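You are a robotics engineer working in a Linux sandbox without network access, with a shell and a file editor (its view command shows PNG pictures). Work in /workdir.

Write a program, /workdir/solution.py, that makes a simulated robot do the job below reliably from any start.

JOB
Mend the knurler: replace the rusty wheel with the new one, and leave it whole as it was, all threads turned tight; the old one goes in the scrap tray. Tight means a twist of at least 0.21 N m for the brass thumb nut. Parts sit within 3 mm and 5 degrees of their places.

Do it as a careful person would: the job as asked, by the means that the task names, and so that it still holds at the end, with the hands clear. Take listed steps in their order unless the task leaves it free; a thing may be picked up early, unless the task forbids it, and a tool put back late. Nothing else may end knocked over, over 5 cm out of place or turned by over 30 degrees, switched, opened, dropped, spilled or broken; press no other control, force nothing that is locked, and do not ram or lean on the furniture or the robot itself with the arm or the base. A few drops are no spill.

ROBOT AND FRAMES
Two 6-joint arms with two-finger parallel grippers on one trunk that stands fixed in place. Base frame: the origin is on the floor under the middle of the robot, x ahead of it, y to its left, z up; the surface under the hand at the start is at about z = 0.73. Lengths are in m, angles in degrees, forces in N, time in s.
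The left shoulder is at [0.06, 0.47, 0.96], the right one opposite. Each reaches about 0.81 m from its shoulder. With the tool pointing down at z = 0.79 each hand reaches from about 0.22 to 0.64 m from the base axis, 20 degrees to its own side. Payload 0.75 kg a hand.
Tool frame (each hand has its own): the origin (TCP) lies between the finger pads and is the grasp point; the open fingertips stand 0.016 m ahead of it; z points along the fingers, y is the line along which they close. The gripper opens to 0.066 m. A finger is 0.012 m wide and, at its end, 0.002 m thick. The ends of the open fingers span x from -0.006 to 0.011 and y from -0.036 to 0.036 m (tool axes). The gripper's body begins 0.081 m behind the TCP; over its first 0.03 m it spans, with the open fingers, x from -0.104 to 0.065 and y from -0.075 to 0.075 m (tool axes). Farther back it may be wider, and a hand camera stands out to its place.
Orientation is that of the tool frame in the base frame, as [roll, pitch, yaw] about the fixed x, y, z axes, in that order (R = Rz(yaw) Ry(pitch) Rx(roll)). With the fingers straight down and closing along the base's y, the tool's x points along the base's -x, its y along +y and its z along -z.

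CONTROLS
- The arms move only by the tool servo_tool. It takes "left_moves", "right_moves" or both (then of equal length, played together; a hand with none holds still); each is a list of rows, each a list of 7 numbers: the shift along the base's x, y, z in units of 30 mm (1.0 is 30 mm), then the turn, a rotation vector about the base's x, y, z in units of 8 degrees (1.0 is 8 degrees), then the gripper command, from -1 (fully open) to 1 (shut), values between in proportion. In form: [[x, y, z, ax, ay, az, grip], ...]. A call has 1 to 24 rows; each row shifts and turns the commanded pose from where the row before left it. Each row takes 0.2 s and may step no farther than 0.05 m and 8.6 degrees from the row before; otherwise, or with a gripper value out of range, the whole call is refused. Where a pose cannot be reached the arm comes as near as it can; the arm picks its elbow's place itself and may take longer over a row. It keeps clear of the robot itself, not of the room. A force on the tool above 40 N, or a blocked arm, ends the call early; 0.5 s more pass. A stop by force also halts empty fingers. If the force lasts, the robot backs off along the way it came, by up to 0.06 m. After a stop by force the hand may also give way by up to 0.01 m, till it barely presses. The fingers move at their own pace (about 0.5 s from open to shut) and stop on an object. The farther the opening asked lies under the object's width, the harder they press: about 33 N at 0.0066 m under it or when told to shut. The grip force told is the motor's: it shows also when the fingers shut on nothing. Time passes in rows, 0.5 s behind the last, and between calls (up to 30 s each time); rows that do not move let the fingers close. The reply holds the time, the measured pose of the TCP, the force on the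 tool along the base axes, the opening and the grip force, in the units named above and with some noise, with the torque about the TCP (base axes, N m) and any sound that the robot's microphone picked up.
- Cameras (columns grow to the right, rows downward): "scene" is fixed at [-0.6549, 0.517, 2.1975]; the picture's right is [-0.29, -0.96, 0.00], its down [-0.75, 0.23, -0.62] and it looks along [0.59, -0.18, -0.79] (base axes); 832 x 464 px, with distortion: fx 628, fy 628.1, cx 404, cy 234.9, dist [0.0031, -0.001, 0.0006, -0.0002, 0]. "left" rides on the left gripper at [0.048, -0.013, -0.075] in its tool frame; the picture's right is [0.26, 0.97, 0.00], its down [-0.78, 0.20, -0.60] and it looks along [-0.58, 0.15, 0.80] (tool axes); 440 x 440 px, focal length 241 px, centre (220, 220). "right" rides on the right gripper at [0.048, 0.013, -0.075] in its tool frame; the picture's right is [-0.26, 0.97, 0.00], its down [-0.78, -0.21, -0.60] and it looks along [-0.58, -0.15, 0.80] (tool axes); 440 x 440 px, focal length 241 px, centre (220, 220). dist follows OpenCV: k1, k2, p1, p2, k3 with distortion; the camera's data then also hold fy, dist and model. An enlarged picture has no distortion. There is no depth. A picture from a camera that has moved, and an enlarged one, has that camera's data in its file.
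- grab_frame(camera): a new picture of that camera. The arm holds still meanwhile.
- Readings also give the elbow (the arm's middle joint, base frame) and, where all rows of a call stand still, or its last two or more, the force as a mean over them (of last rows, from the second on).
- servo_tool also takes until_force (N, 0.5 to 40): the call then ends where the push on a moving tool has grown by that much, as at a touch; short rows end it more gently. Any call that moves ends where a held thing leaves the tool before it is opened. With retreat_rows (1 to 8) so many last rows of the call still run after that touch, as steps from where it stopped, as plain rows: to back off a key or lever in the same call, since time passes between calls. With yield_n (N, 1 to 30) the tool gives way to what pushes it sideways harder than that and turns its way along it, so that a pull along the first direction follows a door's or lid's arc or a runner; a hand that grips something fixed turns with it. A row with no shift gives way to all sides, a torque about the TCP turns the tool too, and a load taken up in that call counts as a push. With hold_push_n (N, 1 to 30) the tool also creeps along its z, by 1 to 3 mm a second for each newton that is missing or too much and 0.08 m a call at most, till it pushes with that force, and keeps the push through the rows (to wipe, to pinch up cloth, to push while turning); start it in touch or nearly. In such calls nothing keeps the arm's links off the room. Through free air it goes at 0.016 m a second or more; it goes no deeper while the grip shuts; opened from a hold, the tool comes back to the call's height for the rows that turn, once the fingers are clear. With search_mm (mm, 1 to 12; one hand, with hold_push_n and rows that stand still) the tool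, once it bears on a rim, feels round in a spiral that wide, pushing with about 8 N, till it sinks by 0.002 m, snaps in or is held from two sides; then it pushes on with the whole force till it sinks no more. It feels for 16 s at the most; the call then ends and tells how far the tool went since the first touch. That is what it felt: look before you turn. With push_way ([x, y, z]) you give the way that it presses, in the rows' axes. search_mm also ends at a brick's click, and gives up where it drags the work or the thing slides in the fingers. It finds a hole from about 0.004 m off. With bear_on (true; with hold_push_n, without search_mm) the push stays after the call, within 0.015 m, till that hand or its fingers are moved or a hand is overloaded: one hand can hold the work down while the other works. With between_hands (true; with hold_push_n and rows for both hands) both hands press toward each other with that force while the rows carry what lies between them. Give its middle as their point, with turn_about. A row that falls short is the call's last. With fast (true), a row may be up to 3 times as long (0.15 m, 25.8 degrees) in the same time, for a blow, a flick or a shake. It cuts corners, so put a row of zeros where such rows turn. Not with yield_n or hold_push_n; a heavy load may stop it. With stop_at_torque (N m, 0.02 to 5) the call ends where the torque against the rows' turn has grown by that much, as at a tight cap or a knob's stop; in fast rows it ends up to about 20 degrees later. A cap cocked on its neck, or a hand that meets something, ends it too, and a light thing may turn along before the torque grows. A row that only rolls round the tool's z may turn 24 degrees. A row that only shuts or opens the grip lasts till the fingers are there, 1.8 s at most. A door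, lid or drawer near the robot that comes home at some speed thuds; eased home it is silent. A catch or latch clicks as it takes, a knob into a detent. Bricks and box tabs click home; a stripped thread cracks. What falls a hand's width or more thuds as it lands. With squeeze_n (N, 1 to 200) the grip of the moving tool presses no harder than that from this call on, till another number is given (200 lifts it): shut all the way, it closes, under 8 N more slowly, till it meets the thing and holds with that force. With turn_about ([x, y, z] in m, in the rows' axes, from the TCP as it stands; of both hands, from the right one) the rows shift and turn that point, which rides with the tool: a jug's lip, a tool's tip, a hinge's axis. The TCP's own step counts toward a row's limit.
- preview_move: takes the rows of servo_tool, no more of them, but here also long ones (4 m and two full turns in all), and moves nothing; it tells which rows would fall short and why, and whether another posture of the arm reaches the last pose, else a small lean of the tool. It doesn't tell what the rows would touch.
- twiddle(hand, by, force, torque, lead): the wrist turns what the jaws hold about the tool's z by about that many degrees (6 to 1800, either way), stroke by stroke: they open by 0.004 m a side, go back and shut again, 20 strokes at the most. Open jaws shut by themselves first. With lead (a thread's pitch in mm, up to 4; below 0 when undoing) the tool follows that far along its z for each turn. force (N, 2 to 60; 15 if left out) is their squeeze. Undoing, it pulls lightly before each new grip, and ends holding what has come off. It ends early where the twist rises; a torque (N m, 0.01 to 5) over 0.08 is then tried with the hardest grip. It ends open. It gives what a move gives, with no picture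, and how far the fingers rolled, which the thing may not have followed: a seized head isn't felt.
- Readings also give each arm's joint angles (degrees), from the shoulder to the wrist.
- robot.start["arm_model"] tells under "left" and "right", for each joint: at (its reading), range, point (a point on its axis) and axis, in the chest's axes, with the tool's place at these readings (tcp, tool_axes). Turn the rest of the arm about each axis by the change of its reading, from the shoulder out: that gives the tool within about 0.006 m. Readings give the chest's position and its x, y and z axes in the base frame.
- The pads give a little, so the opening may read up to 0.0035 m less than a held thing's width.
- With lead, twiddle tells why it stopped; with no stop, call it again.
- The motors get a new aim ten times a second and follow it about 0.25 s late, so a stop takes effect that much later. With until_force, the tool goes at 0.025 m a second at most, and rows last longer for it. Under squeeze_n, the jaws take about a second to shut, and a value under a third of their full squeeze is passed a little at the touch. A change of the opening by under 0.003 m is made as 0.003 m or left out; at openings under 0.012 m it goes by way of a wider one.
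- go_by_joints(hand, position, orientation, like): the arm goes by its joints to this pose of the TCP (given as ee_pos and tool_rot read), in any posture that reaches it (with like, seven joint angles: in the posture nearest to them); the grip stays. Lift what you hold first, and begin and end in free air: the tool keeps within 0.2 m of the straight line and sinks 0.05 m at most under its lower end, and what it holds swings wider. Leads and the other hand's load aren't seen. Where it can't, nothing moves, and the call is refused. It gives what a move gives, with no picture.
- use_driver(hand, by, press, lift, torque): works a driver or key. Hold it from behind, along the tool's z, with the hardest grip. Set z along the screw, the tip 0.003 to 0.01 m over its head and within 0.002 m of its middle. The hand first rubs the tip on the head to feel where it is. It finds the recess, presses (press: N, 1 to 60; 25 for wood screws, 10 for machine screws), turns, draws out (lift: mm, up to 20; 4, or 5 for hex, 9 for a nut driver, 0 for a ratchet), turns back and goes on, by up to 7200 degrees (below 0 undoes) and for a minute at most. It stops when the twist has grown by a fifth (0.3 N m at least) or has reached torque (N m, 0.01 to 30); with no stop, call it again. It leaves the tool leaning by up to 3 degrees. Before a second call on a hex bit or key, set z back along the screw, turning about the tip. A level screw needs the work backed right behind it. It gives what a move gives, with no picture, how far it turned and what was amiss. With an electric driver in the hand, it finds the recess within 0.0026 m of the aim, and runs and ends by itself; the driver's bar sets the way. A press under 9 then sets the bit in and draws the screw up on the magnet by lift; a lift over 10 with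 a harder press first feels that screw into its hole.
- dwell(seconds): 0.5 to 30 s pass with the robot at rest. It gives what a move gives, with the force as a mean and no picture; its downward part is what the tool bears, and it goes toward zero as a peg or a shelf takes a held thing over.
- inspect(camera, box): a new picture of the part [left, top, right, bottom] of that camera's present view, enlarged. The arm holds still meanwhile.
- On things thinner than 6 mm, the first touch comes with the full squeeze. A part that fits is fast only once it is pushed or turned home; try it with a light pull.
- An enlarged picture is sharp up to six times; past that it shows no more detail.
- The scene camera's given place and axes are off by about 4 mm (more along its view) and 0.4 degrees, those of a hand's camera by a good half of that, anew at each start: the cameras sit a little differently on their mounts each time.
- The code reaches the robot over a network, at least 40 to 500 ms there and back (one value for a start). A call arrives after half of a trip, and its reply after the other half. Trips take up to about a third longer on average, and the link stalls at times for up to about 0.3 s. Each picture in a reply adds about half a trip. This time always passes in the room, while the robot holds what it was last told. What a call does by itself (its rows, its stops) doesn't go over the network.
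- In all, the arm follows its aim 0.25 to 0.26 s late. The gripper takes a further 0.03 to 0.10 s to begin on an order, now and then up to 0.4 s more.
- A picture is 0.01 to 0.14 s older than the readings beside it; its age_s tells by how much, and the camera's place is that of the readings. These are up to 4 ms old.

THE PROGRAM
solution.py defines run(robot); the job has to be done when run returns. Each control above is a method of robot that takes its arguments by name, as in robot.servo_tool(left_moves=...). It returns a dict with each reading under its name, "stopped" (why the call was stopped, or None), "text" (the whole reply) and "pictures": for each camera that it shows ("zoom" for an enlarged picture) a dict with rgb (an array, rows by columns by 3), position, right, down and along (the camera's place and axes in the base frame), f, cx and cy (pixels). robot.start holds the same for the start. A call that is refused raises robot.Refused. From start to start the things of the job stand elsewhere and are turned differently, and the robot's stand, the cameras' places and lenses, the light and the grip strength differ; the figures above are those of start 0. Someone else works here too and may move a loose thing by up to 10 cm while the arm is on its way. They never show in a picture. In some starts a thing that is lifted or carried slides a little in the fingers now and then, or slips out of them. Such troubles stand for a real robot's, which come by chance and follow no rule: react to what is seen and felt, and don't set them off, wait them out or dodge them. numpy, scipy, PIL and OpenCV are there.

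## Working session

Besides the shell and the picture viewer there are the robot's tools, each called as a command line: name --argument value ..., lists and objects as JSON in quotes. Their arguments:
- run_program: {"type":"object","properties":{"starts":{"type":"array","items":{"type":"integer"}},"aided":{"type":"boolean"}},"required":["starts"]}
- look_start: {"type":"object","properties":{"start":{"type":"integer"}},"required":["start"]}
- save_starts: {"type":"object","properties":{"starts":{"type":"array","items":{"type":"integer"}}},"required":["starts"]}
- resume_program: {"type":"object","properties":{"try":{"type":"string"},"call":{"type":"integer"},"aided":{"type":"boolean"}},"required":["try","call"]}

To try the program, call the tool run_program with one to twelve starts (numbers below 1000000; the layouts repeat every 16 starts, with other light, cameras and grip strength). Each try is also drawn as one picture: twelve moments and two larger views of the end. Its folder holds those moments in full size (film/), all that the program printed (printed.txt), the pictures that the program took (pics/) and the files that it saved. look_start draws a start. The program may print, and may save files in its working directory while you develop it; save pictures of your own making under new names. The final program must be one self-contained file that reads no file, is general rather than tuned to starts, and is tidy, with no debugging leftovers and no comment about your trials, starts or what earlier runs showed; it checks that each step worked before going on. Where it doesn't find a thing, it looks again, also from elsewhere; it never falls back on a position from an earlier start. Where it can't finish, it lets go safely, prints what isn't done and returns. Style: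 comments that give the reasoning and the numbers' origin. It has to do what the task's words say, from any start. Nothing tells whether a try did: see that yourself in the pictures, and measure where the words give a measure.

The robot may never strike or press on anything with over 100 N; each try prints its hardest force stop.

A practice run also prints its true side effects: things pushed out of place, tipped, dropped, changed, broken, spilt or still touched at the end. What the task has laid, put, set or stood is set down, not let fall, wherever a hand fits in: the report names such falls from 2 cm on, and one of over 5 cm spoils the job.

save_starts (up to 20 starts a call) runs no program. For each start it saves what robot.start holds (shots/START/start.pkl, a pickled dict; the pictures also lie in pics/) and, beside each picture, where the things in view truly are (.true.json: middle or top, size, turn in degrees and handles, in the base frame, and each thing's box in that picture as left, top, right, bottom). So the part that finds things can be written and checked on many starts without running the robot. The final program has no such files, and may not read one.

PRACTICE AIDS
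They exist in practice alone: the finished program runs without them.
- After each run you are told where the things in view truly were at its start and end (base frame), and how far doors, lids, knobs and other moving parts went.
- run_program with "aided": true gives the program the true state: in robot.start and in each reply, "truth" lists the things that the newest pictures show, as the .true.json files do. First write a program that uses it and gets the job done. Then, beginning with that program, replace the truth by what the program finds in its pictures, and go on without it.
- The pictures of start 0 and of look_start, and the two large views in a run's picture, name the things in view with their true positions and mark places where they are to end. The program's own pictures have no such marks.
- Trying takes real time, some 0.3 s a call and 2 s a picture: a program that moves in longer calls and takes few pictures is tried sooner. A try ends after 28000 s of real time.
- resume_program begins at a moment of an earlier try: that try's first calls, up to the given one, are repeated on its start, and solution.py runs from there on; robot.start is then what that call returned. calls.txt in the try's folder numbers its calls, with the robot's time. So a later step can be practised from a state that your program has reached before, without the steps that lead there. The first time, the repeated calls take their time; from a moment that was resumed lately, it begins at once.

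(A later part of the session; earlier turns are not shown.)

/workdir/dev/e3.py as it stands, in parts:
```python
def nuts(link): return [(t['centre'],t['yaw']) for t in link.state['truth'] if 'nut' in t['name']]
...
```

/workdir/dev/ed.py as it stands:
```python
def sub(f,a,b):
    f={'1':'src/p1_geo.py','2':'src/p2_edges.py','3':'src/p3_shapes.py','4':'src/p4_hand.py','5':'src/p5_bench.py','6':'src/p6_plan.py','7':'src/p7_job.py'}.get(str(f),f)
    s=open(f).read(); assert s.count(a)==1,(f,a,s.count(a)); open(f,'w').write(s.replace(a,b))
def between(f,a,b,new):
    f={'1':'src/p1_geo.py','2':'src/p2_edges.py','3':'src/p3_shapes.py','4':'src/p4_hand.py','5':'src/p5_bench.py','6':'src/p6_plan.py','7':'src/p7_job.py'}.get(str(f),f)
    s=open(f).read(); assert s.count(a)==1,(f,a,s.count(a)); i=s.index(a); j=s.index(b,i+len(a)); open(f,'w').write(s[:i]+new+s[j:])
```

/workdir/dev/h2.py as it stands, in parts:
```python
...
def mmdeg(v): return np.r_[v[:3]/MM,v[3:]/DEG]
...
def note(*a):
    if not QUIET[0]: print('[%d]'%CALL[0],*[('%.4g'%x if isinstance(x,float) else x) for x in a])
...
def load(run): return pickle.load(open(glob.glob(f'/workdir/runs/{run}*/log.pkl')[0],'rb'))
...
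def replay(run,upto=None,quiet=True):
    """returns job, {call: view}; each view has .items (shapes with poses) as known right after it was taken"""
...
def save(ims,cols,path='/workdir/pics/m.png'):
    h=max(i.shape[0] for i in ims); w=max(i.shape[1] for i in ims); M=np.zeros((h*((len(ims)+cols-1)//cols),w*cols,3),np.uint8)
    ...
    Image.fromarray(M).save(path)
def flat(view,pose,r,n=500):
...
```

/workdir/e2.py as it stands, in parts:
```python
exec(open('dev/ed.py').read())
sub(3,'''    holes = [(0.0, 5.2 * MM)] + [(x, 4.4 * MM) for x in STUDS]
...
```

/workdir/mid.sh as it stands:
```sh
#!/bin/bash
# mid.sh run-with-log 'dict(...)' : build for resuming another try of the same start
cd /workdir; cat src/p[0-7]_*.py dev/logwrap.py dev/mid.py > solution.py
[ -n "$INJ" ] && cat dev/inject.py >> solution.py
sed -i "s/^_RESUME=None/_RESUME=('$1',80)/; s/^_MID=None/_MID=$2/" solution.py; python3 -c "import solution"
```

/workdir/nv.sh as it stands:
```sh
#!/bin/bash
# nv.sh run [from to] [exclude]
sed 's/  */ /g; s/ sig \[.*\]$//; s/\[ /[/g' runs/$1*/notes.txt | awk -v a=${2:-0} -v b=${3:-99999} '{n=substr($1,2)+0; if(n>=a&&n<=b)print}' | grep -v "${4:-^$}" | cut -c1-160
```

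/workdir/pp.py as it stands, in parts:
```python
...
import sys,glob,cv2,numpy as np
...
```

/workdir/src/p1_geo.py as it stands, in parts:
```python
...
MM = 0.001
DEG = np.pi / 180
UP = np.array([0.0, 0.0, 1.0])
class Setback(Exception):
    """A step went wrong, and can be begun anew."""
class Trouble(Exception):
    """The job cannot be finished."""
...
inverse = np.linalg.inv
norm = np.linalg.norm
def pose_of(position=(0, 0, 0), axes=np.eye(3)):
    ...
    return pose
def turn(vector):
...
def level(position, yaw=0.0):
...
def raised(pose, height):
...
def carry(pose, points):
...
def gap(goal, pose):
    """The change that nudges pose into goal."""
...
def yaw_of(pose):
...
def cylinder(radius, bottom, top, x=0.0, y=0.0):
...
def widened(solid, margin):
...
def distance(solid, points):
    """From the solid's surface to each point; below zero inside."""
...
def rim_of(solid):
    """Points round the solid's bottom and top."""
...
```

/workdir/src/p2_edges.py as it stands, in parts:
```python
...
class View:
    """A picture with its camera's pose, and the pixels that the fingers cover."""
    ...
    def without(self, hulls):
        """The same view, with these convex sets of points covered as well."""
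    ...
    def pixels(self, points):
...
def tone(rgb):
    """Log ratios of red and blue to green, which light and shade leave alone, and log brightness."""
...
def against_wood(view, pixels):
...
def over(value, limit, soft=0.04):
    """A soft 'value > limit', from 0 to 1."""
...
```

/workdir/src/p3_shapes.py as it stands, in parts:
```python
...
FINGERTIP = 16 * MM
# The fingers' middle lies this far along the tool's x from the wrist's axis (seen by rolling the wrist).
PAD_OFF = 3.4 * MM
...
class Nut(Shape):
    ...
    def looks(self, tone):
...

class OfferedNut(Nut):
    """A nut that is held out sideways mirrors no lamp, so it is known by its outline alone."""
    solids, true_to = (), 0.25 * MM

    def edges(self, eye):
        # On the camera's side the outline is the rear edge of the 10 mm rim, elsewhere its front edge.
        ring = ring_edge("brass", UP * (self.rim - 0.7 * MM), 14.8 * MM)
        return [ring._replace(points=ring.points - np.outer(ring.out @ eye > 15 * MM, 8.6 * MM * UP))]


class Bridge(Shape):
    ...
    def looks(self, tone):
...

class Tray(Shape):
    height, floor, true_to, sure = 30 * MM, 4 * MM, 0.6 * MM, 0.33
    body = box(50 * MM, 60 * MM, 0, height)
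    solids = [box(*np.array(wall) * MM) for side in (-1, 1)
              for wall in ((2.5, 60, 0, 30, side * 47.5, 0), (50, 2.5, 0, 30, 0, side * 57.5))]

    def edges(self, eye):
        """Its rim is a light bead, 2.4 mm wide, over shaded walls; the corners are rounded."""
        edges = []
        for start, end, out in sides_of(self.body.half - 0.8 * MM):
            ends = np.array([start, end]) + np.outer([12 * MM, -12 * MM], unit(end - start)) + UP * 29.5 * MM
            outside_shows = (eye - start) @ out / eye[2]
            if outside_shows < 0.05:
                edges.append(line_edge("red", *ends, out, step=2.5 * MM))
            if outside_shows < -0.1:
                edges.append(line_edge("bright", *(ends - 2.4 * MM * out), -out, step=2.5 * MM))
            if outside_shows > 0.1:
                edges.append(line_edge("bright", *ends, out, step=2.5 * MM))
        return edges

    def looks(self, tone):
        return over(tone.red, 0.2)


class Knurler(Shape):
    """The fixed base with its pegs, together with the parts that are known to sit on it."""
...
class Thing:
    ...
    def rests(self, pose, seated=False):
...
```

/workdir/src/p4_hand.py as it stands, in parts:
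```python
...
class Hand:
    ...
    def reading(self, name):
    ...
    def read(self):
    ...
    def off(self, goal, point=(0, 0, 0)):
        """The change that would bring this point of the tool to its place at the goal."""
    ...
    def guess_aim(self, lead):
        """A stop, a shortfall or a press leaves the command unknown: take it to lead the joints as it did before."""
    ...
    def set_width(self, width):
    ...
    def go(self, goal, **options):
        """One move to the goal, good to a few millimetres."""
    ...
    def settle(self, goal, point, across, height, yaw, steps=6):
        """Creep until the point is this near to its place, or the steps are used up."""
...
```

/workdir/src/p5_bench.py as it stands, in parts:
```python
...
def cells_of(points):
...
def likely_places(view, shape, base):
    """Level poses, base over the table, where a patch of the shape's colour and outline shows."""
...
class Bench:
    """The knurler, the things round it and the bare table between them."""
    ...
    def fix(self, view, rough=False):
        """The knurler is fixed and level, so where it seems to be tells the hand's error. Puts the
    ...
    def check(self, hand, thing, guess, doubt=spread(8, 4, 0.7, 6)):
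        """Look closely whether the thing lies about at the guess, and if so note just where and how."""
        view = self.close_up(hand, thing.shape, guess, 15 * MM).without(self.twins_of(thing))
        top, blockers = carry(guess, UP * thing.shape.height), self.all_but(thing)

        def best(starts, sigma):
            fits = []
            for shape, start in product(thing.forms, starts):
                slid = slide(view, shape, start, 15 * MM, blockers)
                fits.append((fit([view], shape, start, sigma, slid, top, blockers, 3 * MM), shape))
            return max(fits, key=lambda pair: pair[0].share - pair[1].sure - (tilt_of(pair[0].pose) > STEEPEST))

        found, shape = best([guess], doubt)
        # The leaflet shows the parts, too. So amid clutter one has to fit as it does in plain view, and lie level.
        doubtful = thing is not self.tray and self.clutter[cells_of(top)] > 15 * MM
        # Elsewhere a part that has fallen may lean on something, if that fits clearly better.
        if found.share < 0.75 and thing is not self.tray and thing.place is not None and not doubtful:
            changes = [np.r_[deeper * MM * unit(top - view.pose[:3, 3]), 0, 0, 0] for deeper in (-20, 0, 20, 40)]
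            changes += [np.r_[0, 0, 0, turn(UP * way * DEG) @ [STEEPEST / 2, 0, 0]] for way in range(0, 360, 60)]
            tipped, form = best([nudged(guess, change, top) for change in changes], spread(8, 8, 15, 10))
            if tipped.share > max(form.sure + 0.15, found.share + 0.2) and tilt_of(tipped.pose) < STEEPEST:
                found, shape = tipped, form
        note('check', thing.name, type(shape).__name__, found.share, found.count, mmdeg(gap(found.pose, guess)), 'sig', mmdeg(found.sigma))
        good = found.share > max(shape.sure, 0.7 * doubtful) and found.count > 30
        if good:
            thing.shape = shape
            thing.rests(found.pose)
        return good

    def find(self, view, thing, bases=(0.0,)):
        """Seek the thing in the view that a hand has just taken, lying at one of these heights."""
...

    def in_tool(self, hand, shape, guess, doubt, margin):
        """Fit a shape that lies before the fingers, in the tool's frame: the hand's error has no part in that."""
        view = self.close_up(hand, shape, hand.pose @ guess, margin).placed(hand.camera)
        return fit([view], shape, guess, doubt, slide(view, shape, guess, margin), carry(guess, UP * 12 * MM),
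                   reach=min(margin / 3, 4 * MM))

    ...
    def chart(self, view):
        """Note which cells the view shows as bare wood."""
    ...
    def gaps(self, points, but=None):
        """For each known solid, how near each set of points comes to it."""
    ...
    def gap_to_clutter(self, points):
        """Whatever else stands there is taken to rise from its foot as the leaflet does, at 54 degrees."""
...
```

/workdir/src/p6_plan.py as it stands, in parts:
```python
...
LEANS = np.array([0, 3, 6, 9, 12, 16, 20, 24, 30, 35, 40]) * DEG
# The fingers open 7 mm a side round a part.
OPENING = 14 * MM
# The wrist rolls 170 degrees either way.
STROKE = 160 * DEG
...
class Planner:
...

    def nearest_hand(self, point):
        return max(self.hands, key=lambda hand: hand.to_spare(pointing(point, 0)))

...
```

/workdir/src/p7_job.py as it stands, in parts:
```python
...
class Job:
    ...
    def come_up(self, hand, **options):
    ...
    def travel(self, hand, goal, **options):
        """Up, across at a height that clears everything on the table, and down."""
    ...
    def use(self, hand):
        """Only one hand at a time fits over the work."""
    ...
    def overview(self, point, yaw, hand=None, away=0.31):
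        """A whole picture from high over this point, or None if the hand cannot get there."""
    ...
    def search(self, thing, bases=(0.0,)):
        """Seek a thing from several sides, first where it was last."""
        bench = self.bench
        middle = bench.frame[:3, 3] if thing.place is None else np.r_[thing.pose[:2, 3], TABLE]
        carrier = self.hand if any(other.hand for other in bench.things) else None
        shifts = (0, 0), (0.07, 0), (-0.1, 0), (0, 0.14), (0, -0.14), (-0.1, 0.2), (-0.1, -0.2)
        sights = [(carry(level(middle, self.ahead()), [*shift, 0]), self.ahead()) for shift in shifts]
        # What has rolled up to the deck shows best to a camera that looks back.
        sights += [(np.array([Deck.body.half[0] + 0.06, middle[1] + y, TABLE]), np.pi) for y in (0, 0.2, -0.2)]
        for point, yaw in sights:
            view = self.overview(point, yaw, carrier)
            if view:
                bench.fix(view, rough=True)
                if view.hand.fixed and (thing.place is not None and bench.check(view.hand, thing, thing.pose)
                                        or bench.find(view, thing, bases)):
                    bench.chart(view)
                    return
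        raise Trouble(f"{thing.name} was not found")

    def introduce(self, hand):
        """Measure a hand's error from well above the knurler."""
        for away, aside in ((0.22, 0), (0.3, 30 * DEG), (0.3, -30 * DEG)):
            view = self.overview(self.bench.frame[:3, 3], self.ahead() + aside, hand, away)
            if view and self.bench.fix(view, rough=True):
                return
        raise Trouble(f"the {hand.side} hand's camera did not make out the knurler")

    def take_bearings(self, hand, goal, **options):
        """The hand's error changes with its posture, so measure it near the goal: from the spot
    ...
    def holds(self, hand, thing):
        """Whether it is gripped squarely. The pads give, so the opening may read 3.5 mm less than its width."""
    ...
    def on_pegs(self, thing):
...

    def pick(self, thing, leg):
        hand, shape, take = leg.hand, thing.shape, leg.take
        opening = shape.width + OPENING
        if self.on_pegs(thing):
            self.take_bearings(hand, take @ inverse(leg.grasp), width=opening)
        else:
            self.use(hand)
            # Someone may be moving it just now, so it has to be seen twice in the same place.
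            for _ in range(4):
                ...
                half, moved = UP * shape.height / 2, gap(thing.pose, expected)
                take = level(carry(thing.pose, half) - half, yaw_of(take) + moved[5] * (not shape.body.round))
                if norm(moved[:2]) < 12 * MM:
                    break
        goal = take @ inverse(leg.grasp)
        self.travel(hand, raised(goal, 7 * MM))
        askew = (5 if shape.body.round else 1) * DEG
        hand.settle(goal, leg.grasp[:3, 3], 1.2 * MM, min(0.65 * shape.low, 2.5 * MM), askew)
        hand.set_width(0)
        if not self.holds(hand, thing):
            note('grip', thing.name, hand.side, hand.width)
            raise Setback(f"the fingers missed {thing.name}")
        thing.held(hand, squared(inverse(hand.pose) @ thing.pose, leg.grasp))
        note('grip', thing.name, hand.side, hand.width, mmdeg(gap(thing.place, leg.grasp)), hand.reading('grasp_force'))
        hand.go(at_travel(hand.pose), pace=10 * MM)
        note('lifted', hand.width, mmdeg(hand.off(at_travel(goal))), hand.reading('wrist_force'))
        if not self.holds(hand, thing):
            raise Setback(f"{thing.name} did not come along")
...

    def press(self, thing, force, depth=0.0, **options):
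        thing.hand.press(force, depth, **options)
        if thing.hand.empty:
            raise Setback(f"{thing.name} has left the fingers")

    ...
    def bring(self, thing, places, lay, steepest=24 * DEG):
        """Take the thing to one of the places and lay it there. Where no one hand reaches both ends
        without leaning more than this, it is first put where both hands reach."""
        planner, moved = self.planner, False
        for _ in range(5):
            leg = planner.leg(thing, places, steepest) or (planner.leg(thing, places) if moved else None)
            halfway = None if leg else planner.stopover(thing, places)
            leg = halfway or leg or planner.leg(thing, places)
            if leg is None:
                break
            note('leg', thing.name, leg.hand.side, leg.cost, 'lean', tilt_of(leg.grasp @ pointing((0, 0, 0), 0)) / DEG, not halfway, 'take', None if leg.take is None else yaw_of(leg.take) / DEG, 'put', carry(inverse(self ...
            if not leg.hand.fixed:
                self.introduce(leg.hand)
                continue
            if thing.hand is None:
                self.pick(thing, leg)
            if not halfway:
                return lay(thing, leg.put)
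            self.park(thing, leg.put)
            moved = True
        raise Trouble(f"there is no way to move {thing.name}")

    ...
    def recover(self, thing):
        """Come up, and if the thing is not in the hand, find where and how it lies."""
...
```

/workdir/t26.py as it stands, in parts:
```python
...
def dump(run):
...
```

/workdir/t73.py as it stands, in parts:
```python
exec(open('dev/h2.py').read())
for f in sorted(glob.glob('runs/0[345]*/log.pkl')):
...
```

View /workdir/runs/044_start404/film.png

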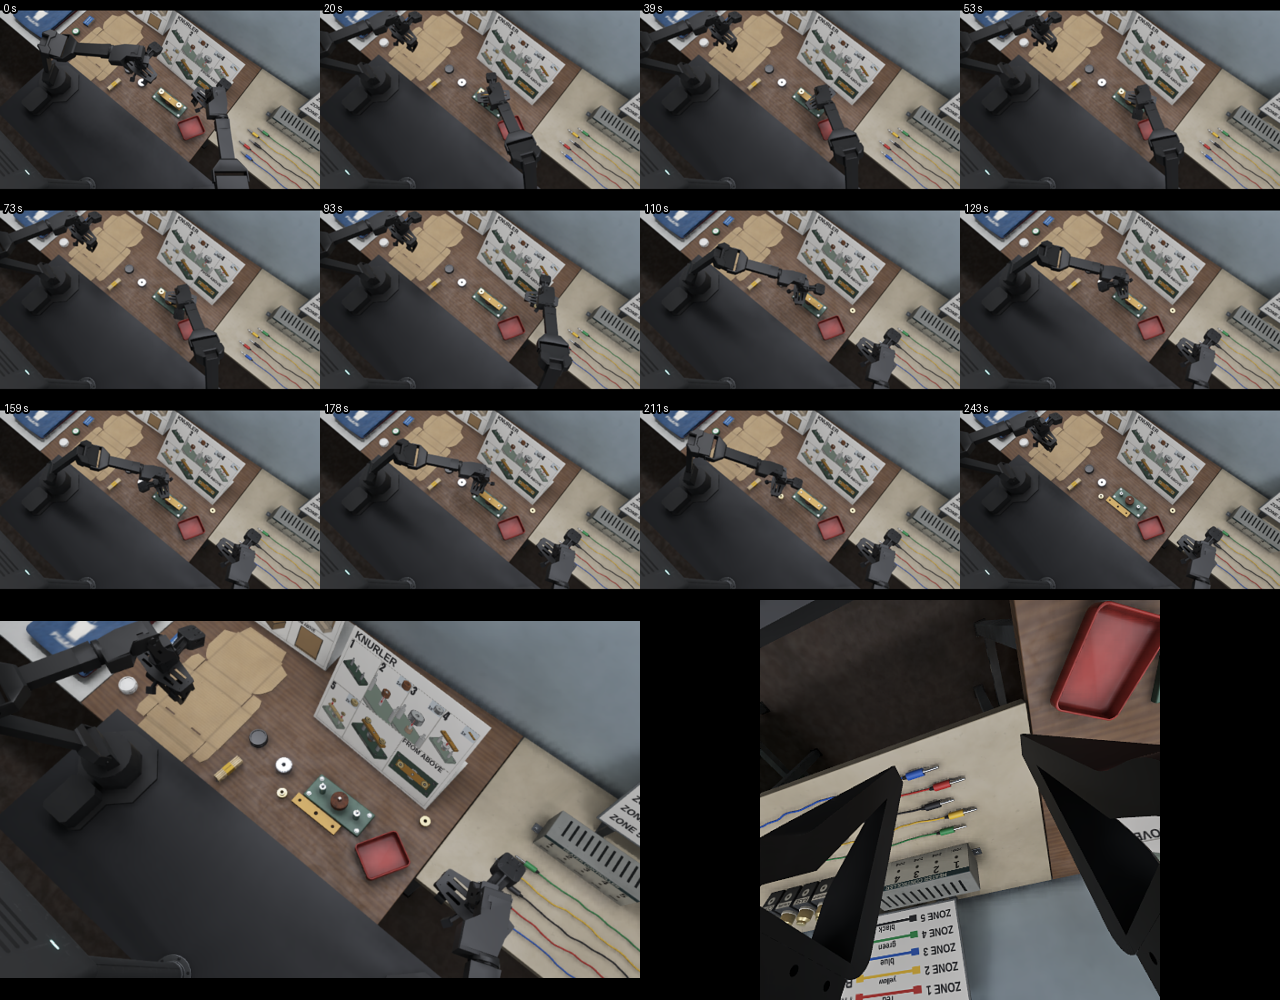

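```bash
cd /workdir && python3 pp.py 044_start415 4 1; tail -2 runs/044_start415/calls.txt; tail -2 runs/042_start346/calls.txt; ./nv.sh 042_start346 | tail -30 | grep -v "^ " | cut -c1-130
```

```text
000_left 000_right 000_scene 005_left 006_zoom 007_zoom 008_left 010_left 011_zoom 013_zoom 017_right 018_zoom 019_zoom 020_right 021_zoom 024_zoom 071_right 072_zoom 075_zoom 095_right 096_zoom 097_zoom 098_zoom 099_zoom 100_zoom 101_zoom 102_zoom 103_zoom 107_zoom 112_left 113_zoom 114_zoom 115_zoom 116_zoom 117_zoom 118_zoom 119_zoom 120_zoom 121_zoom 122_zoom 125_left 126_zoom 127_zoom 128_zoom 129_zoom 130_zoom 131_zoom 132_zoom 133_zoom 134_zoom 136_zoom 138_left 139_zoom 140_zoom 141_zoom 142_zoom 143_zoom 144_zoom 145_zoom 146_zoom 147_zoom 149_zoom 151_left 152_zoom 153_zoom 154_zoom 155_zoom 156_zoom 157_zoom 158_zoom 159_zoom 161_zoom 162_zoom 165_right 166_zoom 167_zoom 168_zoom 169_zoom 170_zoom 172_zoom 173_zoom 174_zoom 175_zoom 176_zoom 179_left 180_zoom 181_zoom 182_zoom 183_zoom 185_zoom 186_zoom 187_zoom 188_zoom 189_zoom 190_zoom 193_right 194_zoom 195_zoom 196_zoom 197_zoom 199_zoom 200_zoom 201_zoom 202_zoom 203_zoom 204_zoom 207_left 208_zoom 210_zoom 211_zoom 212_zoom 213_zoom 214_zoom 215_zoom 216_zoom 218_left 219_zoom 220_zoom 221_zoom 222_zoom 223_zoom 225_zoom 226_zoom 227_zoom 228_zoom 229_zoom 233_right 234_zoom 235_zoom 236_zoom 237_zoom 238_zoom
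205 285.4 s servo_tool
206 290.8 s servo_tool
172 189.0 s servo_tool
173 191.8 s servo_tool
[162] check a thumb nut Nut 0 0 [0. -0. 0. -0. 0. -0.]
[163] check a thumb nut UpturnedNut 0.6771 20 [1.14 -7.52 -5.7 4.69 5.11 0.13]
[164] check a thumb nut Nut 0 0 [0. 0. 0. 0. 0. 0.]
[165] check a thumb nut UpturnedNut 0.2935 20 [0.82 2.19 0.65 -0.03 -0.08 -0.01]
[166] check a thumb nut UpturnedNut 0.6776 24 [10.32 3.95 -17.08 2.33 8.97 -4.01]
[167] check a thumb nut Nut 0.205 16 [7.73 3.97 2.25 0.04 -0.04 0. ]
[168] check a thumb nut Nut 0.2167 18 [15.9 -4.64 6.7 -0.03 0. 0.01]
[169] check a thumb nut UpturnedNut 0.3726 30 [0.94 0.68 0.16 -0.03 -0.02 -0. ]
[170] check a thumb nut UpturnedNut 0.3191 23 [0.11 -9.69 -1.86 0.09 0.02 0. ]
[171] check a thumb nut UpturnedNut 0.2938 21 [21.24 -0.04 7.59 -0.05 0.01 0. ]
[171] GAVE UP a thumb nut was not found Traceback (most recent call last):
<run_path>.Trouble: a thumb nut was not found
[173] real 334 s cpu 45 clock [191.8]
```

```bash
cd /workdir && python3 pp.py 044_start415 6 0.55 095 096 097 098 099 100 112 113 114 125 126 127 && cp pics/m.png pics/m1.png; ./nv.sh 042_start346 | grep -n "SETBACK" | head; python3 pp.py 042_start346 4 1 | tr ' ' '\n' | tail -100 | grep -v zoom | tr '\n' ' '
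```

```text
34:[54] SETBACK the left hand was stopped: injected drop
087_left 100_left 114_left 127_left 140_left 154_right 169_left 176_left 187_right 
```

View /workdir/pics/m1.png

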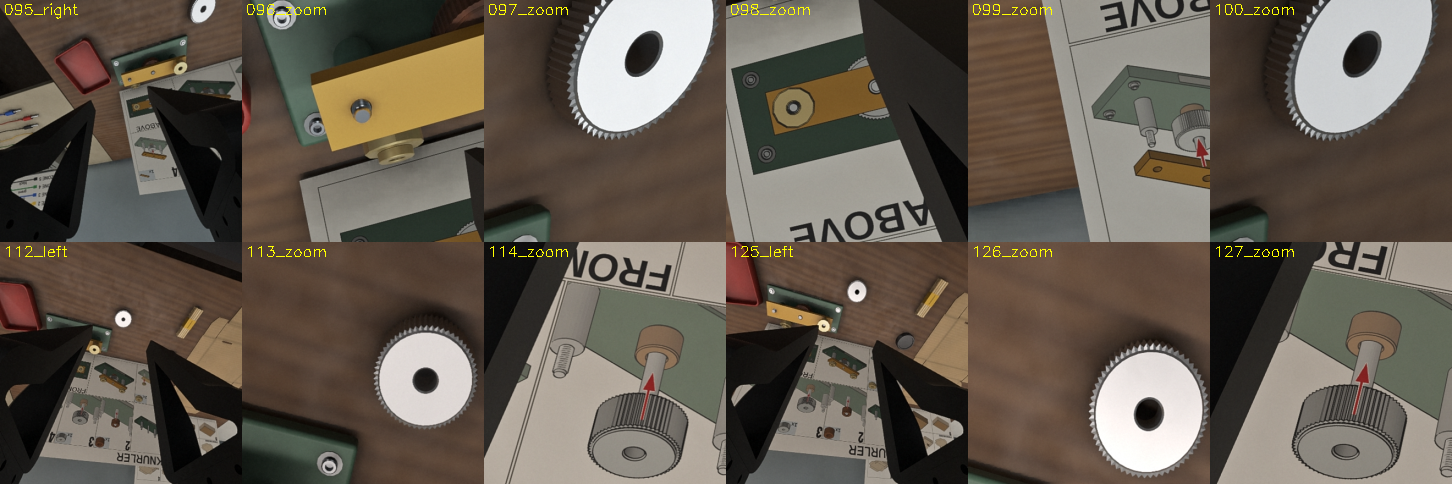

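```bash
cd /workdir && python3 - <<'E'
exec(open('dev/ed.py').read())
between(7,'    def pick(self, thing, leg):','        hand.set_width(0)\n        if not self.holds(hand, thing):','''    def approach(self, thing, leg, opening):
        """Come over the thing and make sure where it is. Gives the hand's pose for taking it."""
        hand, shape, take = leg.hand, thing.shape, leg.take
        if self.on_pegs(thing):
            self.take_bearings(hand, take @ inverse(leg.grasp), width=opening)
            return take @ inverse(leg.grasp)
        self.use(hand)
        # Someone may be moving it just now, so it has to be seen twice in the same place.
        for _ in range(4):
            self.travel(hand, raised(take @ inverse(leg.grasp), shape.height + 20 * MM), width=opening)
            expected = thing.pose
            if not self.bench.check(hand, thing, expected) or thing.shape is not shape:
                raise Setback(f"{thing.name} no longer lies as it did")
            # It is taken about its middle as if it lay level, which keeps the fingertips off the table.
            half, moved = UP * shape.height / 2, gap(thing.pose, expected)
            take = level(carry(thing.pose, half) - half, yaw_of(take) + moved[5] * (not shape.body.round))
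            if norm(moved[:2]) < 12 * MM:
                break
        return take @ inverse(leg.grasp)

    def pick(self, thing, leg):
        hand, shape = leg.hand, thing.shape
        goal = self.approach(thing, leg, shape.width + OPENING)
        self.travel(hand, raised(goal, 7 * MM))
        askew = (5 if shape.body.round else 1) * DEG
        hand.settle(goal, leg.grasp[:3, 3], 1.2 * MM, min(0.65 * shape.low, 2.5 * MM), askew)
''')
sub(7,'''    def press(self, thing, force''','''    def drag(self, thing):
        """Where the fingers find no room round a part, their shut tips press on it and draw it clear."""
        leg = self.planner.way_clear(thing)
        if not leg.hand.fixed:
            self.introduce(leg.hand)
        hand, shift = leg.hand, pose_of(gap(leg.put, leg.take)[:3])
        goal = self.approach(thing, leg, 2 * OPENING + thing.shape.width)
        hand.go(raised(goal, 10 * MM), width=0)
        hand.settle(raised(goal, 7 * MM), leg.grasp[:3, 3], 1.5 * MM, 3 * MM, np.pi)
        hand.press(4, 12 * MM)
        note('drag', mmdeg(hand.off(goal)), shift[:3, 3] / MM)
        hand.go(shift @ hand.pose, pace=4 * MM, hold_push_n=4, push_way=[0, 0, -1])
        note('dragged', mmdeg(hand.off(goal)), hand.reading('wrist_force'))
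        hand.guess_aim(0.0)
        thing.rests(shift @ thing.pose)
        self.come_up(hand)

    def press(self, thing, force''')
sub(7,'''            if leg is None:
                break
''','''            if leg is None and thing.hand is None and not self.on_pegs(thing):
                self.drag(thing)
                raise Setback(f"{thing.name} had to be drawn clear first")
            if leg is None:
                break
''')
sub(6,'''    def nearest_hand(self''','''    def way_clear(self, thing):
        """The leg on which shut fingertips draw the thing 25 mm towards where there is most room."""
        shape, pose = thing.shape, thing.pose
        places = [pose_of(turn(UP * way * DEG) @ [25 * MM, 0, 0]) @ pose for way in range(0, 360, 30)]
        outlines = np.array([carry(place, rim_of(shape.body)) for place in places])
        rooms = np.minimum(self.bench.gaps(outlines, thing).min(0), self.bench.gap_to_clutter(outlines) + 15 * MM)
        thing.shape = TopOf(shape)
        leg = self.leg(thing, [places[rooms.argmax()]])
        thing.shape = shape
        if leg is None:
            raise Trouble(f"{thing.name} cannot be reached")
        return leg

    def nearest_hand(self''')
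sub(3,'''class Tray(Shape):''','''class TopOf(Shape):
    """A part as shut fingertips meet it from above."""

    def __init__(self, shape):
        self.body, self.low, self.width, self.pad = shape.body, shape.height, -OPENING, PAD_OFF


class Tray(Shape):''')
sub(6,'''# The fingers open 7 mm a side round a part.
OPENING = 14 * MM
''','')
sub(3,'''# The fingers' middle lies''','''# The fingers open 7 mm a side round a part.
OPENING = 14 * MM
# The fingers' middle lies''')
E
cat > solution.py <<'E'
def run(robot):
    robot.dwell(seconds=0.5)
E
```

```text
(no output)
```

resume_program --try "044_start404" --call 131

```text
start 404: the program ran to its end; ended at 244 s after 1 calls; force stops 0; side effects: none; picture: runs/052_start404/film.png
truly, at the start (base frame, m): new wheel middle [0.367, 0.175, 0.741], turned -91.0 degrees; yellow bridge middle [0.377, -0.015, 0.786], turned -90.0 degrees; brass thumb nut middle [0.377, 0.043, 0.799], turned -90.0 degrees; brass thumb nut middle [0.377, -0.073, 0.799], turned -90.0 degrees; rusty wheel middle [0.377, -0.015, 0.769], turned -90.0 degrees; scrap tray top [0.338, -0.191, 0.734], turned 60.0 degrees; scrap tray middle [0.338, -0.191, 0.745], turned -120.0 degrees; leaflet middle [0.625, 0.0, 0.863], turned -94.0 degrees; stirrers middle [0.262, 0.29, 0.738], turned -6.0 degrees; red plug middle [0.445, -0.458, 0.737], turned 180.0 degrees; black lids middle [0.387, 0.29, 0.738], turned -90.0 degrees; blue plug middle [0.405, -0.494, 0.737], turned 180.0 degrees; yellow plug middle [0.525, -0.458, 0.737], turned 180.0 degrees; black plug middle [0.485, -0.494, 0.737], turned 180.0 degrees; sample box right front ear middle [0.256, 0.38, 0.731], turned to -0.0 degrees (shut 90.0, open 0.0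); sample box right side middle [0.358, 0.38, 0.731], turned to 0.0 degrees (shut 90.0, open 0.0)
truly, at the end (base frame, m): 
truly, parts that move: sample box right front ear turns from 90 (shut) to 0 (open) degrees: -0 at the start, -0 to -0 on the way, -0 at the end; sample box right side turns from 90 (shut) to 0 (open) degrees: 0 at the start, 0 to 0 on the way, 0 at the end; sample box front wall turns from 90 (shut) to 0 (open) degrees: -0 at the start, -0 to -0 on the way, -0 at the end; sample box wall top turns from 90 (shut) to 0 (open) degrees: -0 at the start, -0 to -0 on the way, -0 at the end; sample box inner wall turns from 90 (shut) to 0 (open) degrees: 0 at the start, 0 to 0 on the way, 0 at the end; sample box right back ear turns from 90 (shut) to 0 (open) degrees: 0 at the start, 0 to 0 on the way, 0 at the end
```

```bash
cd /workdir && ./mid.sh 045_start404 "dict(knurler=(.377,-.015,-90),hand=1,step=3,recover='bridge',things=dict(bridge=(.321,0.0,.73,-90),nut0=(.49,-.26,.73,0),nut1=(.315,.12,.73,0)))" && cat >> solution.py <<'E'
_mend=Job.mend
_sa=Job.throw_out
def _stop(self,thing): raise Trouble('enough')
Job.throw_out=_stop
E
```

```text
(no output)
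```

resume_program --try "044_start404" --call 131

```text
start 404: the program ran to its end; ended at 333 s after 55 calls; force stops 0; side effects: none; picture: runs/053_start404/film.png
truly, at the start (base frame, m): new wheel middle [0.367, 0.175, 0.741], turned -91.0 degrees; yellow bridge middle [0.377, -0.015, 0.786], turned -90.0 degrees; brass thumb nut middle [0.377, 0.043, 0.799], turned -90.0 degrees; brass thumb nut middle [0.377, -0.073, 0.799], turned -90.0 degrees; rusty wheel middle [0.377, -0.015, 0.769], turned -90.0 degrees; scrap tray top [0.338, -0.191, 0.734], turned 60.0 degrees; scrap tray middle [0.338, -0.191, 0.745], turned -120.0 degrees; leaflet middle [0.625, 0.0, 0.863], turned -94.0 degrees; stirrers middle [0.262, 0.29, 0.738], turned -6.0 degrees; red plug middle [0.445, -0.458, 0.737], turned 180.0 degrees; black lids middle [0.387, 0.29, 0.738], turned -90.0 degrees; blue plug middle [0.405, -0.494, 0.737], turned 180.0 degrees; yellow plug middle [0.525, -0.458, 0.737], turned 180.0 degrees; black plug middle [0.485, -0.494, 0.737], turned 180.0 degrees; sample box right front ear middle [0.256, 0.38, 0.731], turned to -0.0 degrees (shut 90.0, open 0.0); sample box right side middle [0.358, 0.38, 0.731], turned to 0.0 degrees (shut 90.0, open 0.0)
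truly, at the end (base frame, m): 
truly, parts that move: sample box right front ear turns from 90 (shut) to 0 (open) degrees: -0 at the start, -0 to -0 on the way, -0 at the end; sample box right side turns from 90 (shut) to 0 (open) degrees: 0 at the start, 0 to 0 on the way, 0 at the end
Trying again: the bridge had to be drawn clear first
Trying again: the bridge had to be drawn clear first
Stopped: enough. Not done: lay the rusty wheel in the tray, put in the new wheel, put back the bridge, screw on the first thumb nut, screw on the second thumb nut.
```

```bash
cd /workdir && ./nv.sh 053 18 999 | head -60
```

```text
[18] check the scrap tray Tray 0.7807 147 [1.44 -1.66 -2.23 0.02 0.03 1.76]
[18] anchor [374.76 -19.77] -87.57 [array([2.29, 1.84, -4.15, 4.24, 1.1 , 0.8 ]), array([2.29, 1.84, -4.15, 4.24, 1.1 , 0.8 ]), array([-1.45, -4.93, 2.99, 3.87,
[18] found the new wheel [357.22 169.94 729.53] 0.9969
[18] found the scrap tray [343.91 -198.98 727.77] 62.76
[23] fix left True True 0.8777 195 err [4.61 -0.28 -4.01 4.33 -0.47 1.11]
[24] check the bridge Bridge 0.71 315 [-3.66 17.21 1.3 0.03 -0.16 -0.34]
[27] check the bridge Bridge 0.671 206 [1.89 -3.84 -0.77 -0.29 -0.47 1.31]
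[30] press 4 {} None [-1.8, 3.7, 8.5] 0
[30] drag [-2.37 3.72 0.04 0.85 0.73 0.02] [-21.65 -12.5 0. ]
[31] dragged [10.53 13.32 -0.06 0.83 1.16 -0.28] [-0.8, 6.6, 9.5]
[33] SETBACK the bridge had to be drawn clear first
[37] fix left True True 0.7937 171 err [2.24 -2.52 -5.23 4.59 -1.02 1.07]
[38] check the bridge Bridge 0.963 406 [13.55 10.26 1.05 0.37 -0.66 -1.55]
[41] check the bridge Bridge 0.9496 280 [-0.44 -6.04 -2.2 -0.14 -0.25 1.27]
[46] press 4 {} None [-1.3, 2.0, 7.7] 0
[46] drag [-0.73 2.05 0.31 0.59 -0.31 -0.39] [-21.65 -12.5 0. ]
[47] dragged [18.37 12.35 0.01 0.47 -0.24 0.01] [0.7, 3.0, 5.6]
[49] SETBACK the bridge had to be drawn clear first
[53] fix left True True 0.7783 166 err [1.81 -4.04 -4.98 4.77 -1.21 1.23]
[54] check the bridge Bridge 0.9616 404 [3.85 8.44 2.28 0.28 -0.06 -2.47]
[54] leg the bridge left 0.8339 lean 0 True take -89.34 put [-13.78 -94.26 0. ] -87.57
[57] check the bridge Bridge 0.9496 280 [-1.39 -6.87 -2.08 -0.1 -0.12 1.33]
[61] grip the bridge left 0.0317 [-0.16 -0. -0.96 0. 0.14 0. ] 32.6
[62] lifted 0.0317 [0.63 0.62 2.98 -0.05 0.12 0.11] [0.1, 1.4, -5.5]
[65] held the bridge 0.8442 183 [0.33 -0.02 -0.8 -0.4 0.01 -0.01]
[67] press 4 {} None [-2.3, 1.8, 6.9] 0.0317
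[67] down the bridge [0.19 1.74 0.06 -0.13 -0.02 0.64]
[70] GAVE UP enough Traceback (most recent call last):
[73] real 100 s cpu 13 clock [333.3]
```

```bash
cd /workdir && python3 - <<'E'
exec(open('dev/ed.py').read())
sub(6,'draw the thing 25 mm towards where there is most room."""','draw the thing towards where there is most room. The\n        fingers need 15 mm beside it, and the soft arm falls short by up to 15 mm."""')
sub(6,'@ [25 * MM, 0, 0]) @ pose','@ [35 * MM, 0, 0]) @ pose')
E
python3 pp.py 042_start346 4 0.8 087 100 114 127 140 154 169 176
```

```text
(no output)
```

View /workdir/pics/m.png

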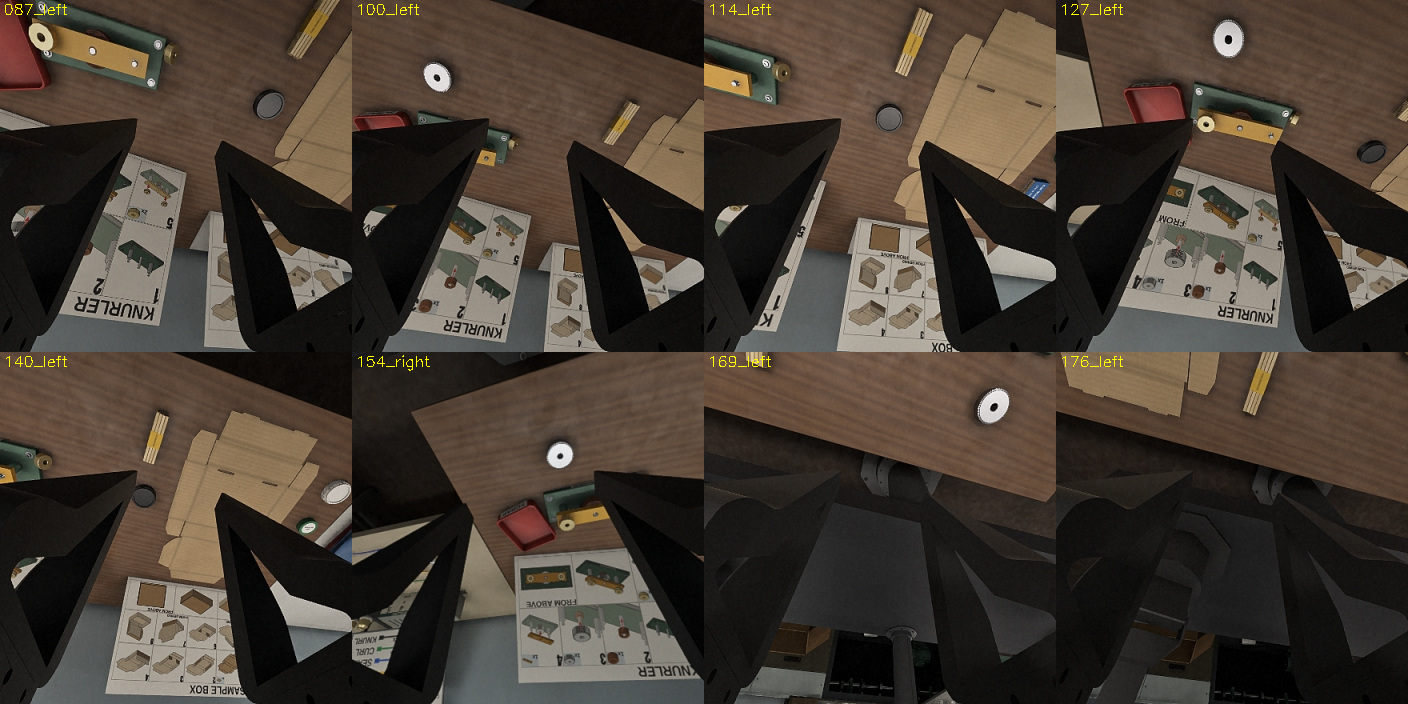

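```bash
cd /workdir && ls old; cat > t74.py <<'E'
exec(open('dev/h2.py').read())
job,V=replay('042_start346')
print(sorted(k for k,v in V.items() if v.size[0]==440 and v.focal<250))
out={}
for k,v in V.items():
    if k>55: out[k]={a:b for a,b in v.__dict__.items() if a in('rgb','focal','centre','size','pose','covered','things')}; out[k]['things']=[(n,type(s).__name__,p,se,h) for n,s,p,se,h in v.things]; out[k]['rgb']=v.rgb.astype(np.float16)
b=job.bench
pickle.dump((out,b.frame,b.clutter,b.ground),open('rim346.pkl','wb'))
E
INJ=1 SRC=old/src_042 python3 t74.py
```

```text
final_044.py
src_015
src_016
src_020
src_021
src_024
src_025
src_026
src_027
src_030
src_031
src_032
src_033
src_035
src_036
src_040
src_042
src_044
src_052
src_v1
Trying again: the left hand was stopped: injected drop
replay ended: Trouble('a thumb nut was not found') 171
[4, 7, 9, 16, 19, 24, 58, 70, 82, 94, 106, 118, 131, 144, 151, 161]
```

```bash
cd /workdir && cat > t75.py <<'E'
exec(open('dev/h2.py').read())
out,frame,clutter,ground=pickle.load(open('rim346.pkl','rb'))
ims=[]
for k in (58,70,82,94,106,118):
    v=View.__new__(View); v.__dict__.update(out[k]); v.rgb=v.rgb.astype(np.float32)
    for e in (1,-1):
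        p=carry(frame,[e*0.103,0,0.015])
        if p[1]>frame[1,3]: break
    P=level(p); im=flat(v,P,0.05,200); ims.append(im)
    a=np.linspace(-.05,.05,200); X,Y=np.meshgrid(a,-a); t=against_wood(v,v.pixels(carry(P,np.stack([X,Y,0*X],-1))))
    ims.append(np.stack([(128+t.red*400),(128+t.light*100),(128+t.blue*400)],-1).clip(0,255).astype(np.uint8))
    ims.append(np.repeat((255*Nut().looks(t)).astype(np.uint8)[...,None],3,-1))
    m=(t.blue<-0.15)&(np.hypot(X,Y)<0.025)
    print(k,m.sum()*0.25,[np.percentile(c[m],[10,50,90]) for c in t])
save(ims,6)
E
python3 t75.py
```

```text
58 152.5 [array([-0.1 , -0.  ,  0.02]), array([-0.27, -0.21, -0.16]), array([-0.3 , -0.19,  0.21])]
70 197.25 [array([-0.13, -0.03,  0.03]), array([-0.29, -0.21, -0.16]), array([-0.46, -0.34,  0.02])]
82 80.75 [array([-0.11,  0.  ,  0.05]), array([-0.26, -0.2 , -0.16]), array([-0.5 , -0.23,  0.05])]
94 298.25 [array([-0.09, -0.02, -0.01]), array([-0.25, -0.2 , -0.17]), array([-0.56, -0.03,  0.11])]
106 329.0 [array([-0.07, -0.02,  0.01]), array([-0.41, -0.29, -0.17]), array([-0.32,  0.32,  0.54])]
118 128.25 [array([-0.05, -0.03, -0.02]), array([-0.23, -0.18, -0.16]), array([-0.49,  0.04,  0.08])]
```

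View /workdir/pics/m.png

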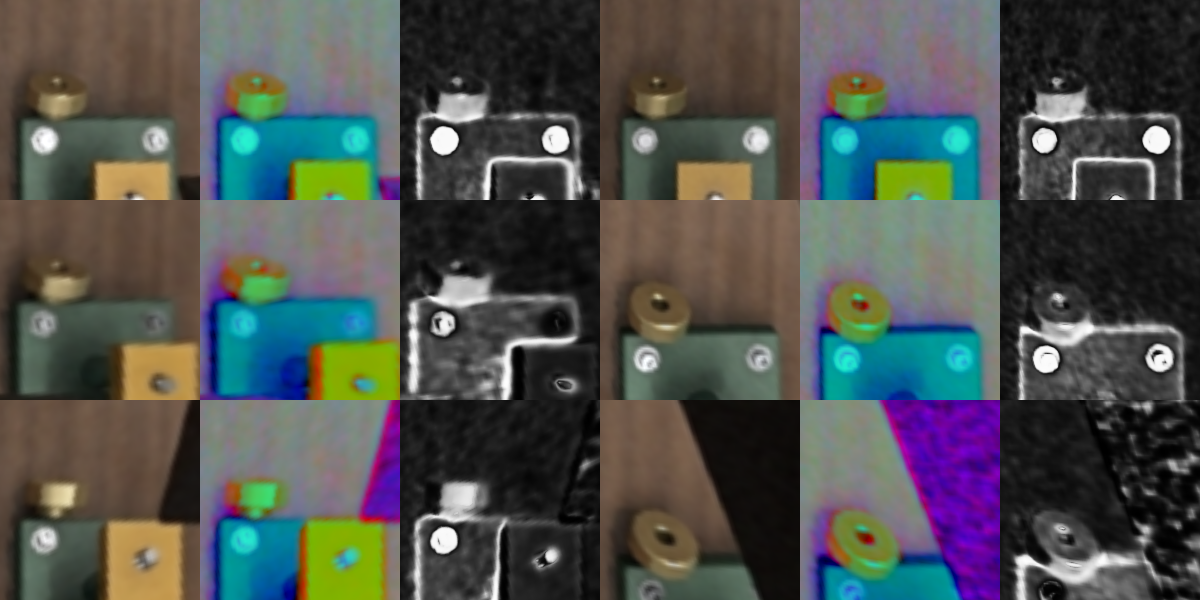

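```bash
cd /workdir && python3 - <<'E'
exec(open('dev/ed.py').read())
sub(3,'''class OfferedNut(Nut):''','''class NutOnRim(Nut):
    """A nut that stands on its rim, mostly against what it fell from. It is only known as a brass
    patch round its middle, which may be as thin as its rim."""
    height = 30 * MM
    body = cylinder(11 * MM, 0, height)

    def looks(self, tone):
        return over(-tone.blue, 0.08, 0.02)


class OfferedNut(Nut):''')
sub(5,'''    def in_tool(self''','''    def glimpse(self, view, nut, shape):
        """Tells whether a patch of this shape shows, clear of the other things and where the table
        was bare, and if so takes it for the nut."""
        view = view.without(carry(other.pose, rim_of(widened(other.shape.body, 4 * MM))) for other in self.things
                            if other not in (nut, self.tray))
        for place in likely_places(view, shape, -shape.height / 2):
            if self.clutter[cells_of(place[:3, 3])] < 5 * MM:
                nut.shape = shape
                nut.rests(raised(place, shape.height / 2))
                return True
        return False

    def in_tool(self''')
E
cat > t76.py <<'E'
exec(open('dev/h2.py').read())
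out,frame,clutter,ground=pickle.load(open('rim346.pkl','rb'))
for k in out:
    v=View.__new__(View); v.__dict__.update(out[k]); v.rgb=v.rgb.astype(np.float32)
    if v.focal>250: continue
    b=Bench(); b.frame=frame; b.clutter=clutter
    for t,(n,s,p,se,h) in zip(b.things,v.things): t.rests(p,se)
    nut=[t for t in b.nuts if not t.seated][0]
    print(k,[(carry(inverse(frame),p[:3,3])/MM,clutter[cells_of(p[:3,3])]/MM) for p in likely_places(v,NutOnRim(),-15*MM)],b.glimpse(v,nut,NutOnRim()) and carry(inverse(frame),nut.pose[:3,3])/MM)
E
python3 t76.py
```

```text
58 [(array([-105.99,  -21.5 ,  -15.  ]), np.float32(-179.51318)), (array([-170.33,  322.81,  -15.  ]), np.float32(2.0)), (array([-160.53,  280.76,  -15.  ]), np.float32(23.968998))] [-105.99  -21.5     0.  ]
70 [(array([-105.99,  -21.5 ,  -15.  ]), np.float32(-179.51318)), (array([-63.9,  -3.7, -15. ]), np.float32(-189.969)), (array([-63.79,  18.3 , -15.  ]), np.float32(-167.969))] [-105.99  -21.5     0.  ]
82 [(array([-28.33, 322.13, -15.  ]), np.float32(31.575193)), (array([-114.02,  -29.46,  -15.  ]), np.float32(-173.08838)), (array([-67.82,  12.31, -15.  ]), np.float32(-174.0))] [-114.02  -29.46    0.  ]
94 [(array([-412.32,  323.98,  -15.  ]), np.float32(-165.15039)), (array([-356.33,  323.71,  -15.  ]), np.float32(-138.0)), (array([-98.02, -27.54, -15.  ]), np.float32(-188.69458))] [-412.32  323.98    0.  ]
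106 [(array([ 93.24, 231.54, -15.  ]), np.float32(68.0)), (array([ 97.37, 259.52, -15.  ]), np.float32(96.7876)), (array([ 70.16,   7.65, -15.  ]), np.float32(-159.969))] [-104.02  -29.51    0.  ]
118 [(array([-11.81,  14.04, -15.  ]), np.float32(-164.0)), (array([-504.32,  324.42,  -15.  ]), np.float32(-167.84497)), (array([-342.33,  323.64,  -15.  ]), np.float32(-124.0))] [-504.32  324.42    0.  ]
131 [(array([-19.63,  52.08, -15.  ]), np.float32(-127.575195)), (array([ 89.45, 275.56, -15.  ]), np.float32(111.968994)), (array([203.38, 261.01, -15.  ]), np.float32(42.362793))] False
144 [(array([-298.63, -154.57,  -15.  ]), np.float32(-4.0))] [-298.63 -154.57    0.  ]
151 [(array([-282.42, -110.65,  -15.  ]), np.float32(-10.0)), (array([-288.62, -152.62,  -15.  ]), np.float32(-12.3938)), (array([-404.48, -124.06,  -15.  ]), np.float32(-76.0))] [-282.42 -110.65    0.  ]
161 [(array([-106.02,  -29.5 ,  -15.  ]), np.float32(-181.08838)), (array([163.46, 277.2 , -15.  ]), np.float32(85.482185)), (array([157.26, 237.23, -15.  ]), np.float32(81.08839))] [-106.02  -29.5     0.  ]
```

```bash
cd /workdir && python3 - <<'E'
exec(open('dev/ed.py').read())
between(5,'    def glimpse(self','    def in_tool(self','''    def glimpse(self, view, nut, shape):
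        """Take a patch of this shape for the nut, if one shows by the knurler or where the table was bare."""
        view = view.without(carry(other.pose, rim_of(widened(other.shape.body, 4 * MM))) for other in self.things
                            if other not in (nut, self.tray))
        for place in likely_places(view, shape, -shape.height / 2):
            place = raised(place, shape.height / 2)
            near = distance(Knurler.fixed[0], gap(inverse(self.frame) @ place, np.eye(4))[:3]) < 30 * MM
            if near or self.bare[cells_of(place[:3, 3])] > 10 * MM:
                note('glimpse', carry(inverse(self.frame), place[:3, 3]) / MM)
                nut.shape = shape
                nut.rests(place)
                return True
        return False

''')
sub(5,"gap(inverse(self.frame) @ place, np.eye(4))[:3]","carry(inverse(self.frame), place[:3, 3])")
sub(5,'''        top, blockers = carry(guess''','''        if isinstance(thing.shape, NutOnRim):
            return self.glimpse(view, thing, thing.shape)
        top, blockers = carry(guess''')
between(7,'''        for point, yaw in sights:
''','    def introduce(','''        views = []
        for point, yaw in sights:
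            view = self.overview(point, yaw, carrier)
            if view and (bench.fix(view, rough=True) or view.hand.fixed):
                views.append(view)
                if (thing.place is not None and bench.check(view.hand, thing, thing.pose)
                        or bench.find(view, thing, bases)):
                    return bench.chart(view)
        if thing in bench.nuts and any(bench.glimpse(view, thing, NutOnRim()) for view in views):
            try:
                self.drag(thing)
            finally:
                thing.shape = thing.forms[0]
            raise Setback(f"{thing.name} stood on its rim")
        raise Trouble(f"{thing.name} was not found")

''')
sub(7,'''        """Where the fingers find no room round a part, their shut tips press on it and draw it clear."""''','''        """Where the fingers find no room round a part, their shut tips press on it and draw it clear.
        That also topples one that stands on its rim."""''')
E
python3 t76.py 2>&1 | sed 's/\[(array.*\] \[/[/' | cut -c1-100; grep -c . runs/042_start346/calls.txt; ./nv.sh 042_start346 0 60 | grep -i "found\|anchor\|INJ"
```

```text
[0] glimpse [-105.99  -21.5     0.  ]
58 [-105.99  -21.5     0.  ]
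[0] glimpse [-105.99  -21.5     0.  ]
70 [-105.99  -21.5     0.  ]
[0] glimpse [-114.02  -29.46    0.  ]
82 [-114.02  -29.46    0.  ]
[0] glimpse [-98.02 -27.54   0.  ]
94 [-98.02 -27.54   0.  ]
[0] glimpse [-104.02  -29.51    0.  ]
106 [-104.02  -29.51    0.  ]
[0] glimpse [-84.02 -27.61   0.  ]
118 [-84.02 -27.61   0.  ]
131 [(array([-19.63,  52.08, -15.  ]), np.float32(-127.575195)), (array([ 89.45, 275.56, -15.  ]), n
144 [(array([-298.63, -154.57,  -15.  ]), np.float32(-4.0))] False
151 [(array([-282.42, -110.65,  -15.  ]), np.float32(-10.0)), (array([-288.62, -152.62,  -15.  ]), n
[0] glimpse [-106.02  -29.5     0.  ]
161 [-106.02  -29.5     0.  ]
173
[7] anchor [478.98 104.89] -84.8 [array([0. , 0. , -0.99, -0.56, -3.89, 0. ])]
[21] anchor [476.01 92.12] -89.72 [array([-1.26, 0.21, -2.11, -0.07, -4.01, -4.97]), array([-1.26, 0.21, -2.11, -0.07, -4.01, -4.97]), array([4.26, 3.09, 1.36, 
[21] found the new wheel [360.64 42.83 730.39] -4.925
[21] found the scrap tray [514.07 -55.44 730.55] -72.78
[54] INJECT a thumb nut [-112.79 -16.59 103.75] 0
[54] SETBACK the left hand was stopped: injected drop
 raise Trouble(f"{thing.name} was not found")
<run_path>.Trouble: a thumb nut was not found
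```

```bash
cd /workdir && ./mid.sh 042_start346 "dict(knurler=(.477,.085,-90),hand=1,step=1,recover='nut0',things=dict(nut0=(.46,.20,.73,0)))" && cat >> solution.py <<'E'
_to=Job.take_off
def _stop(self,thing):
    if thing is self.bench.nuts[1]: raise Trouble('enough')
    self.recover(thing); _to(self,thing)
Job.take_off=_stop
E
```

```text
(no output)
```

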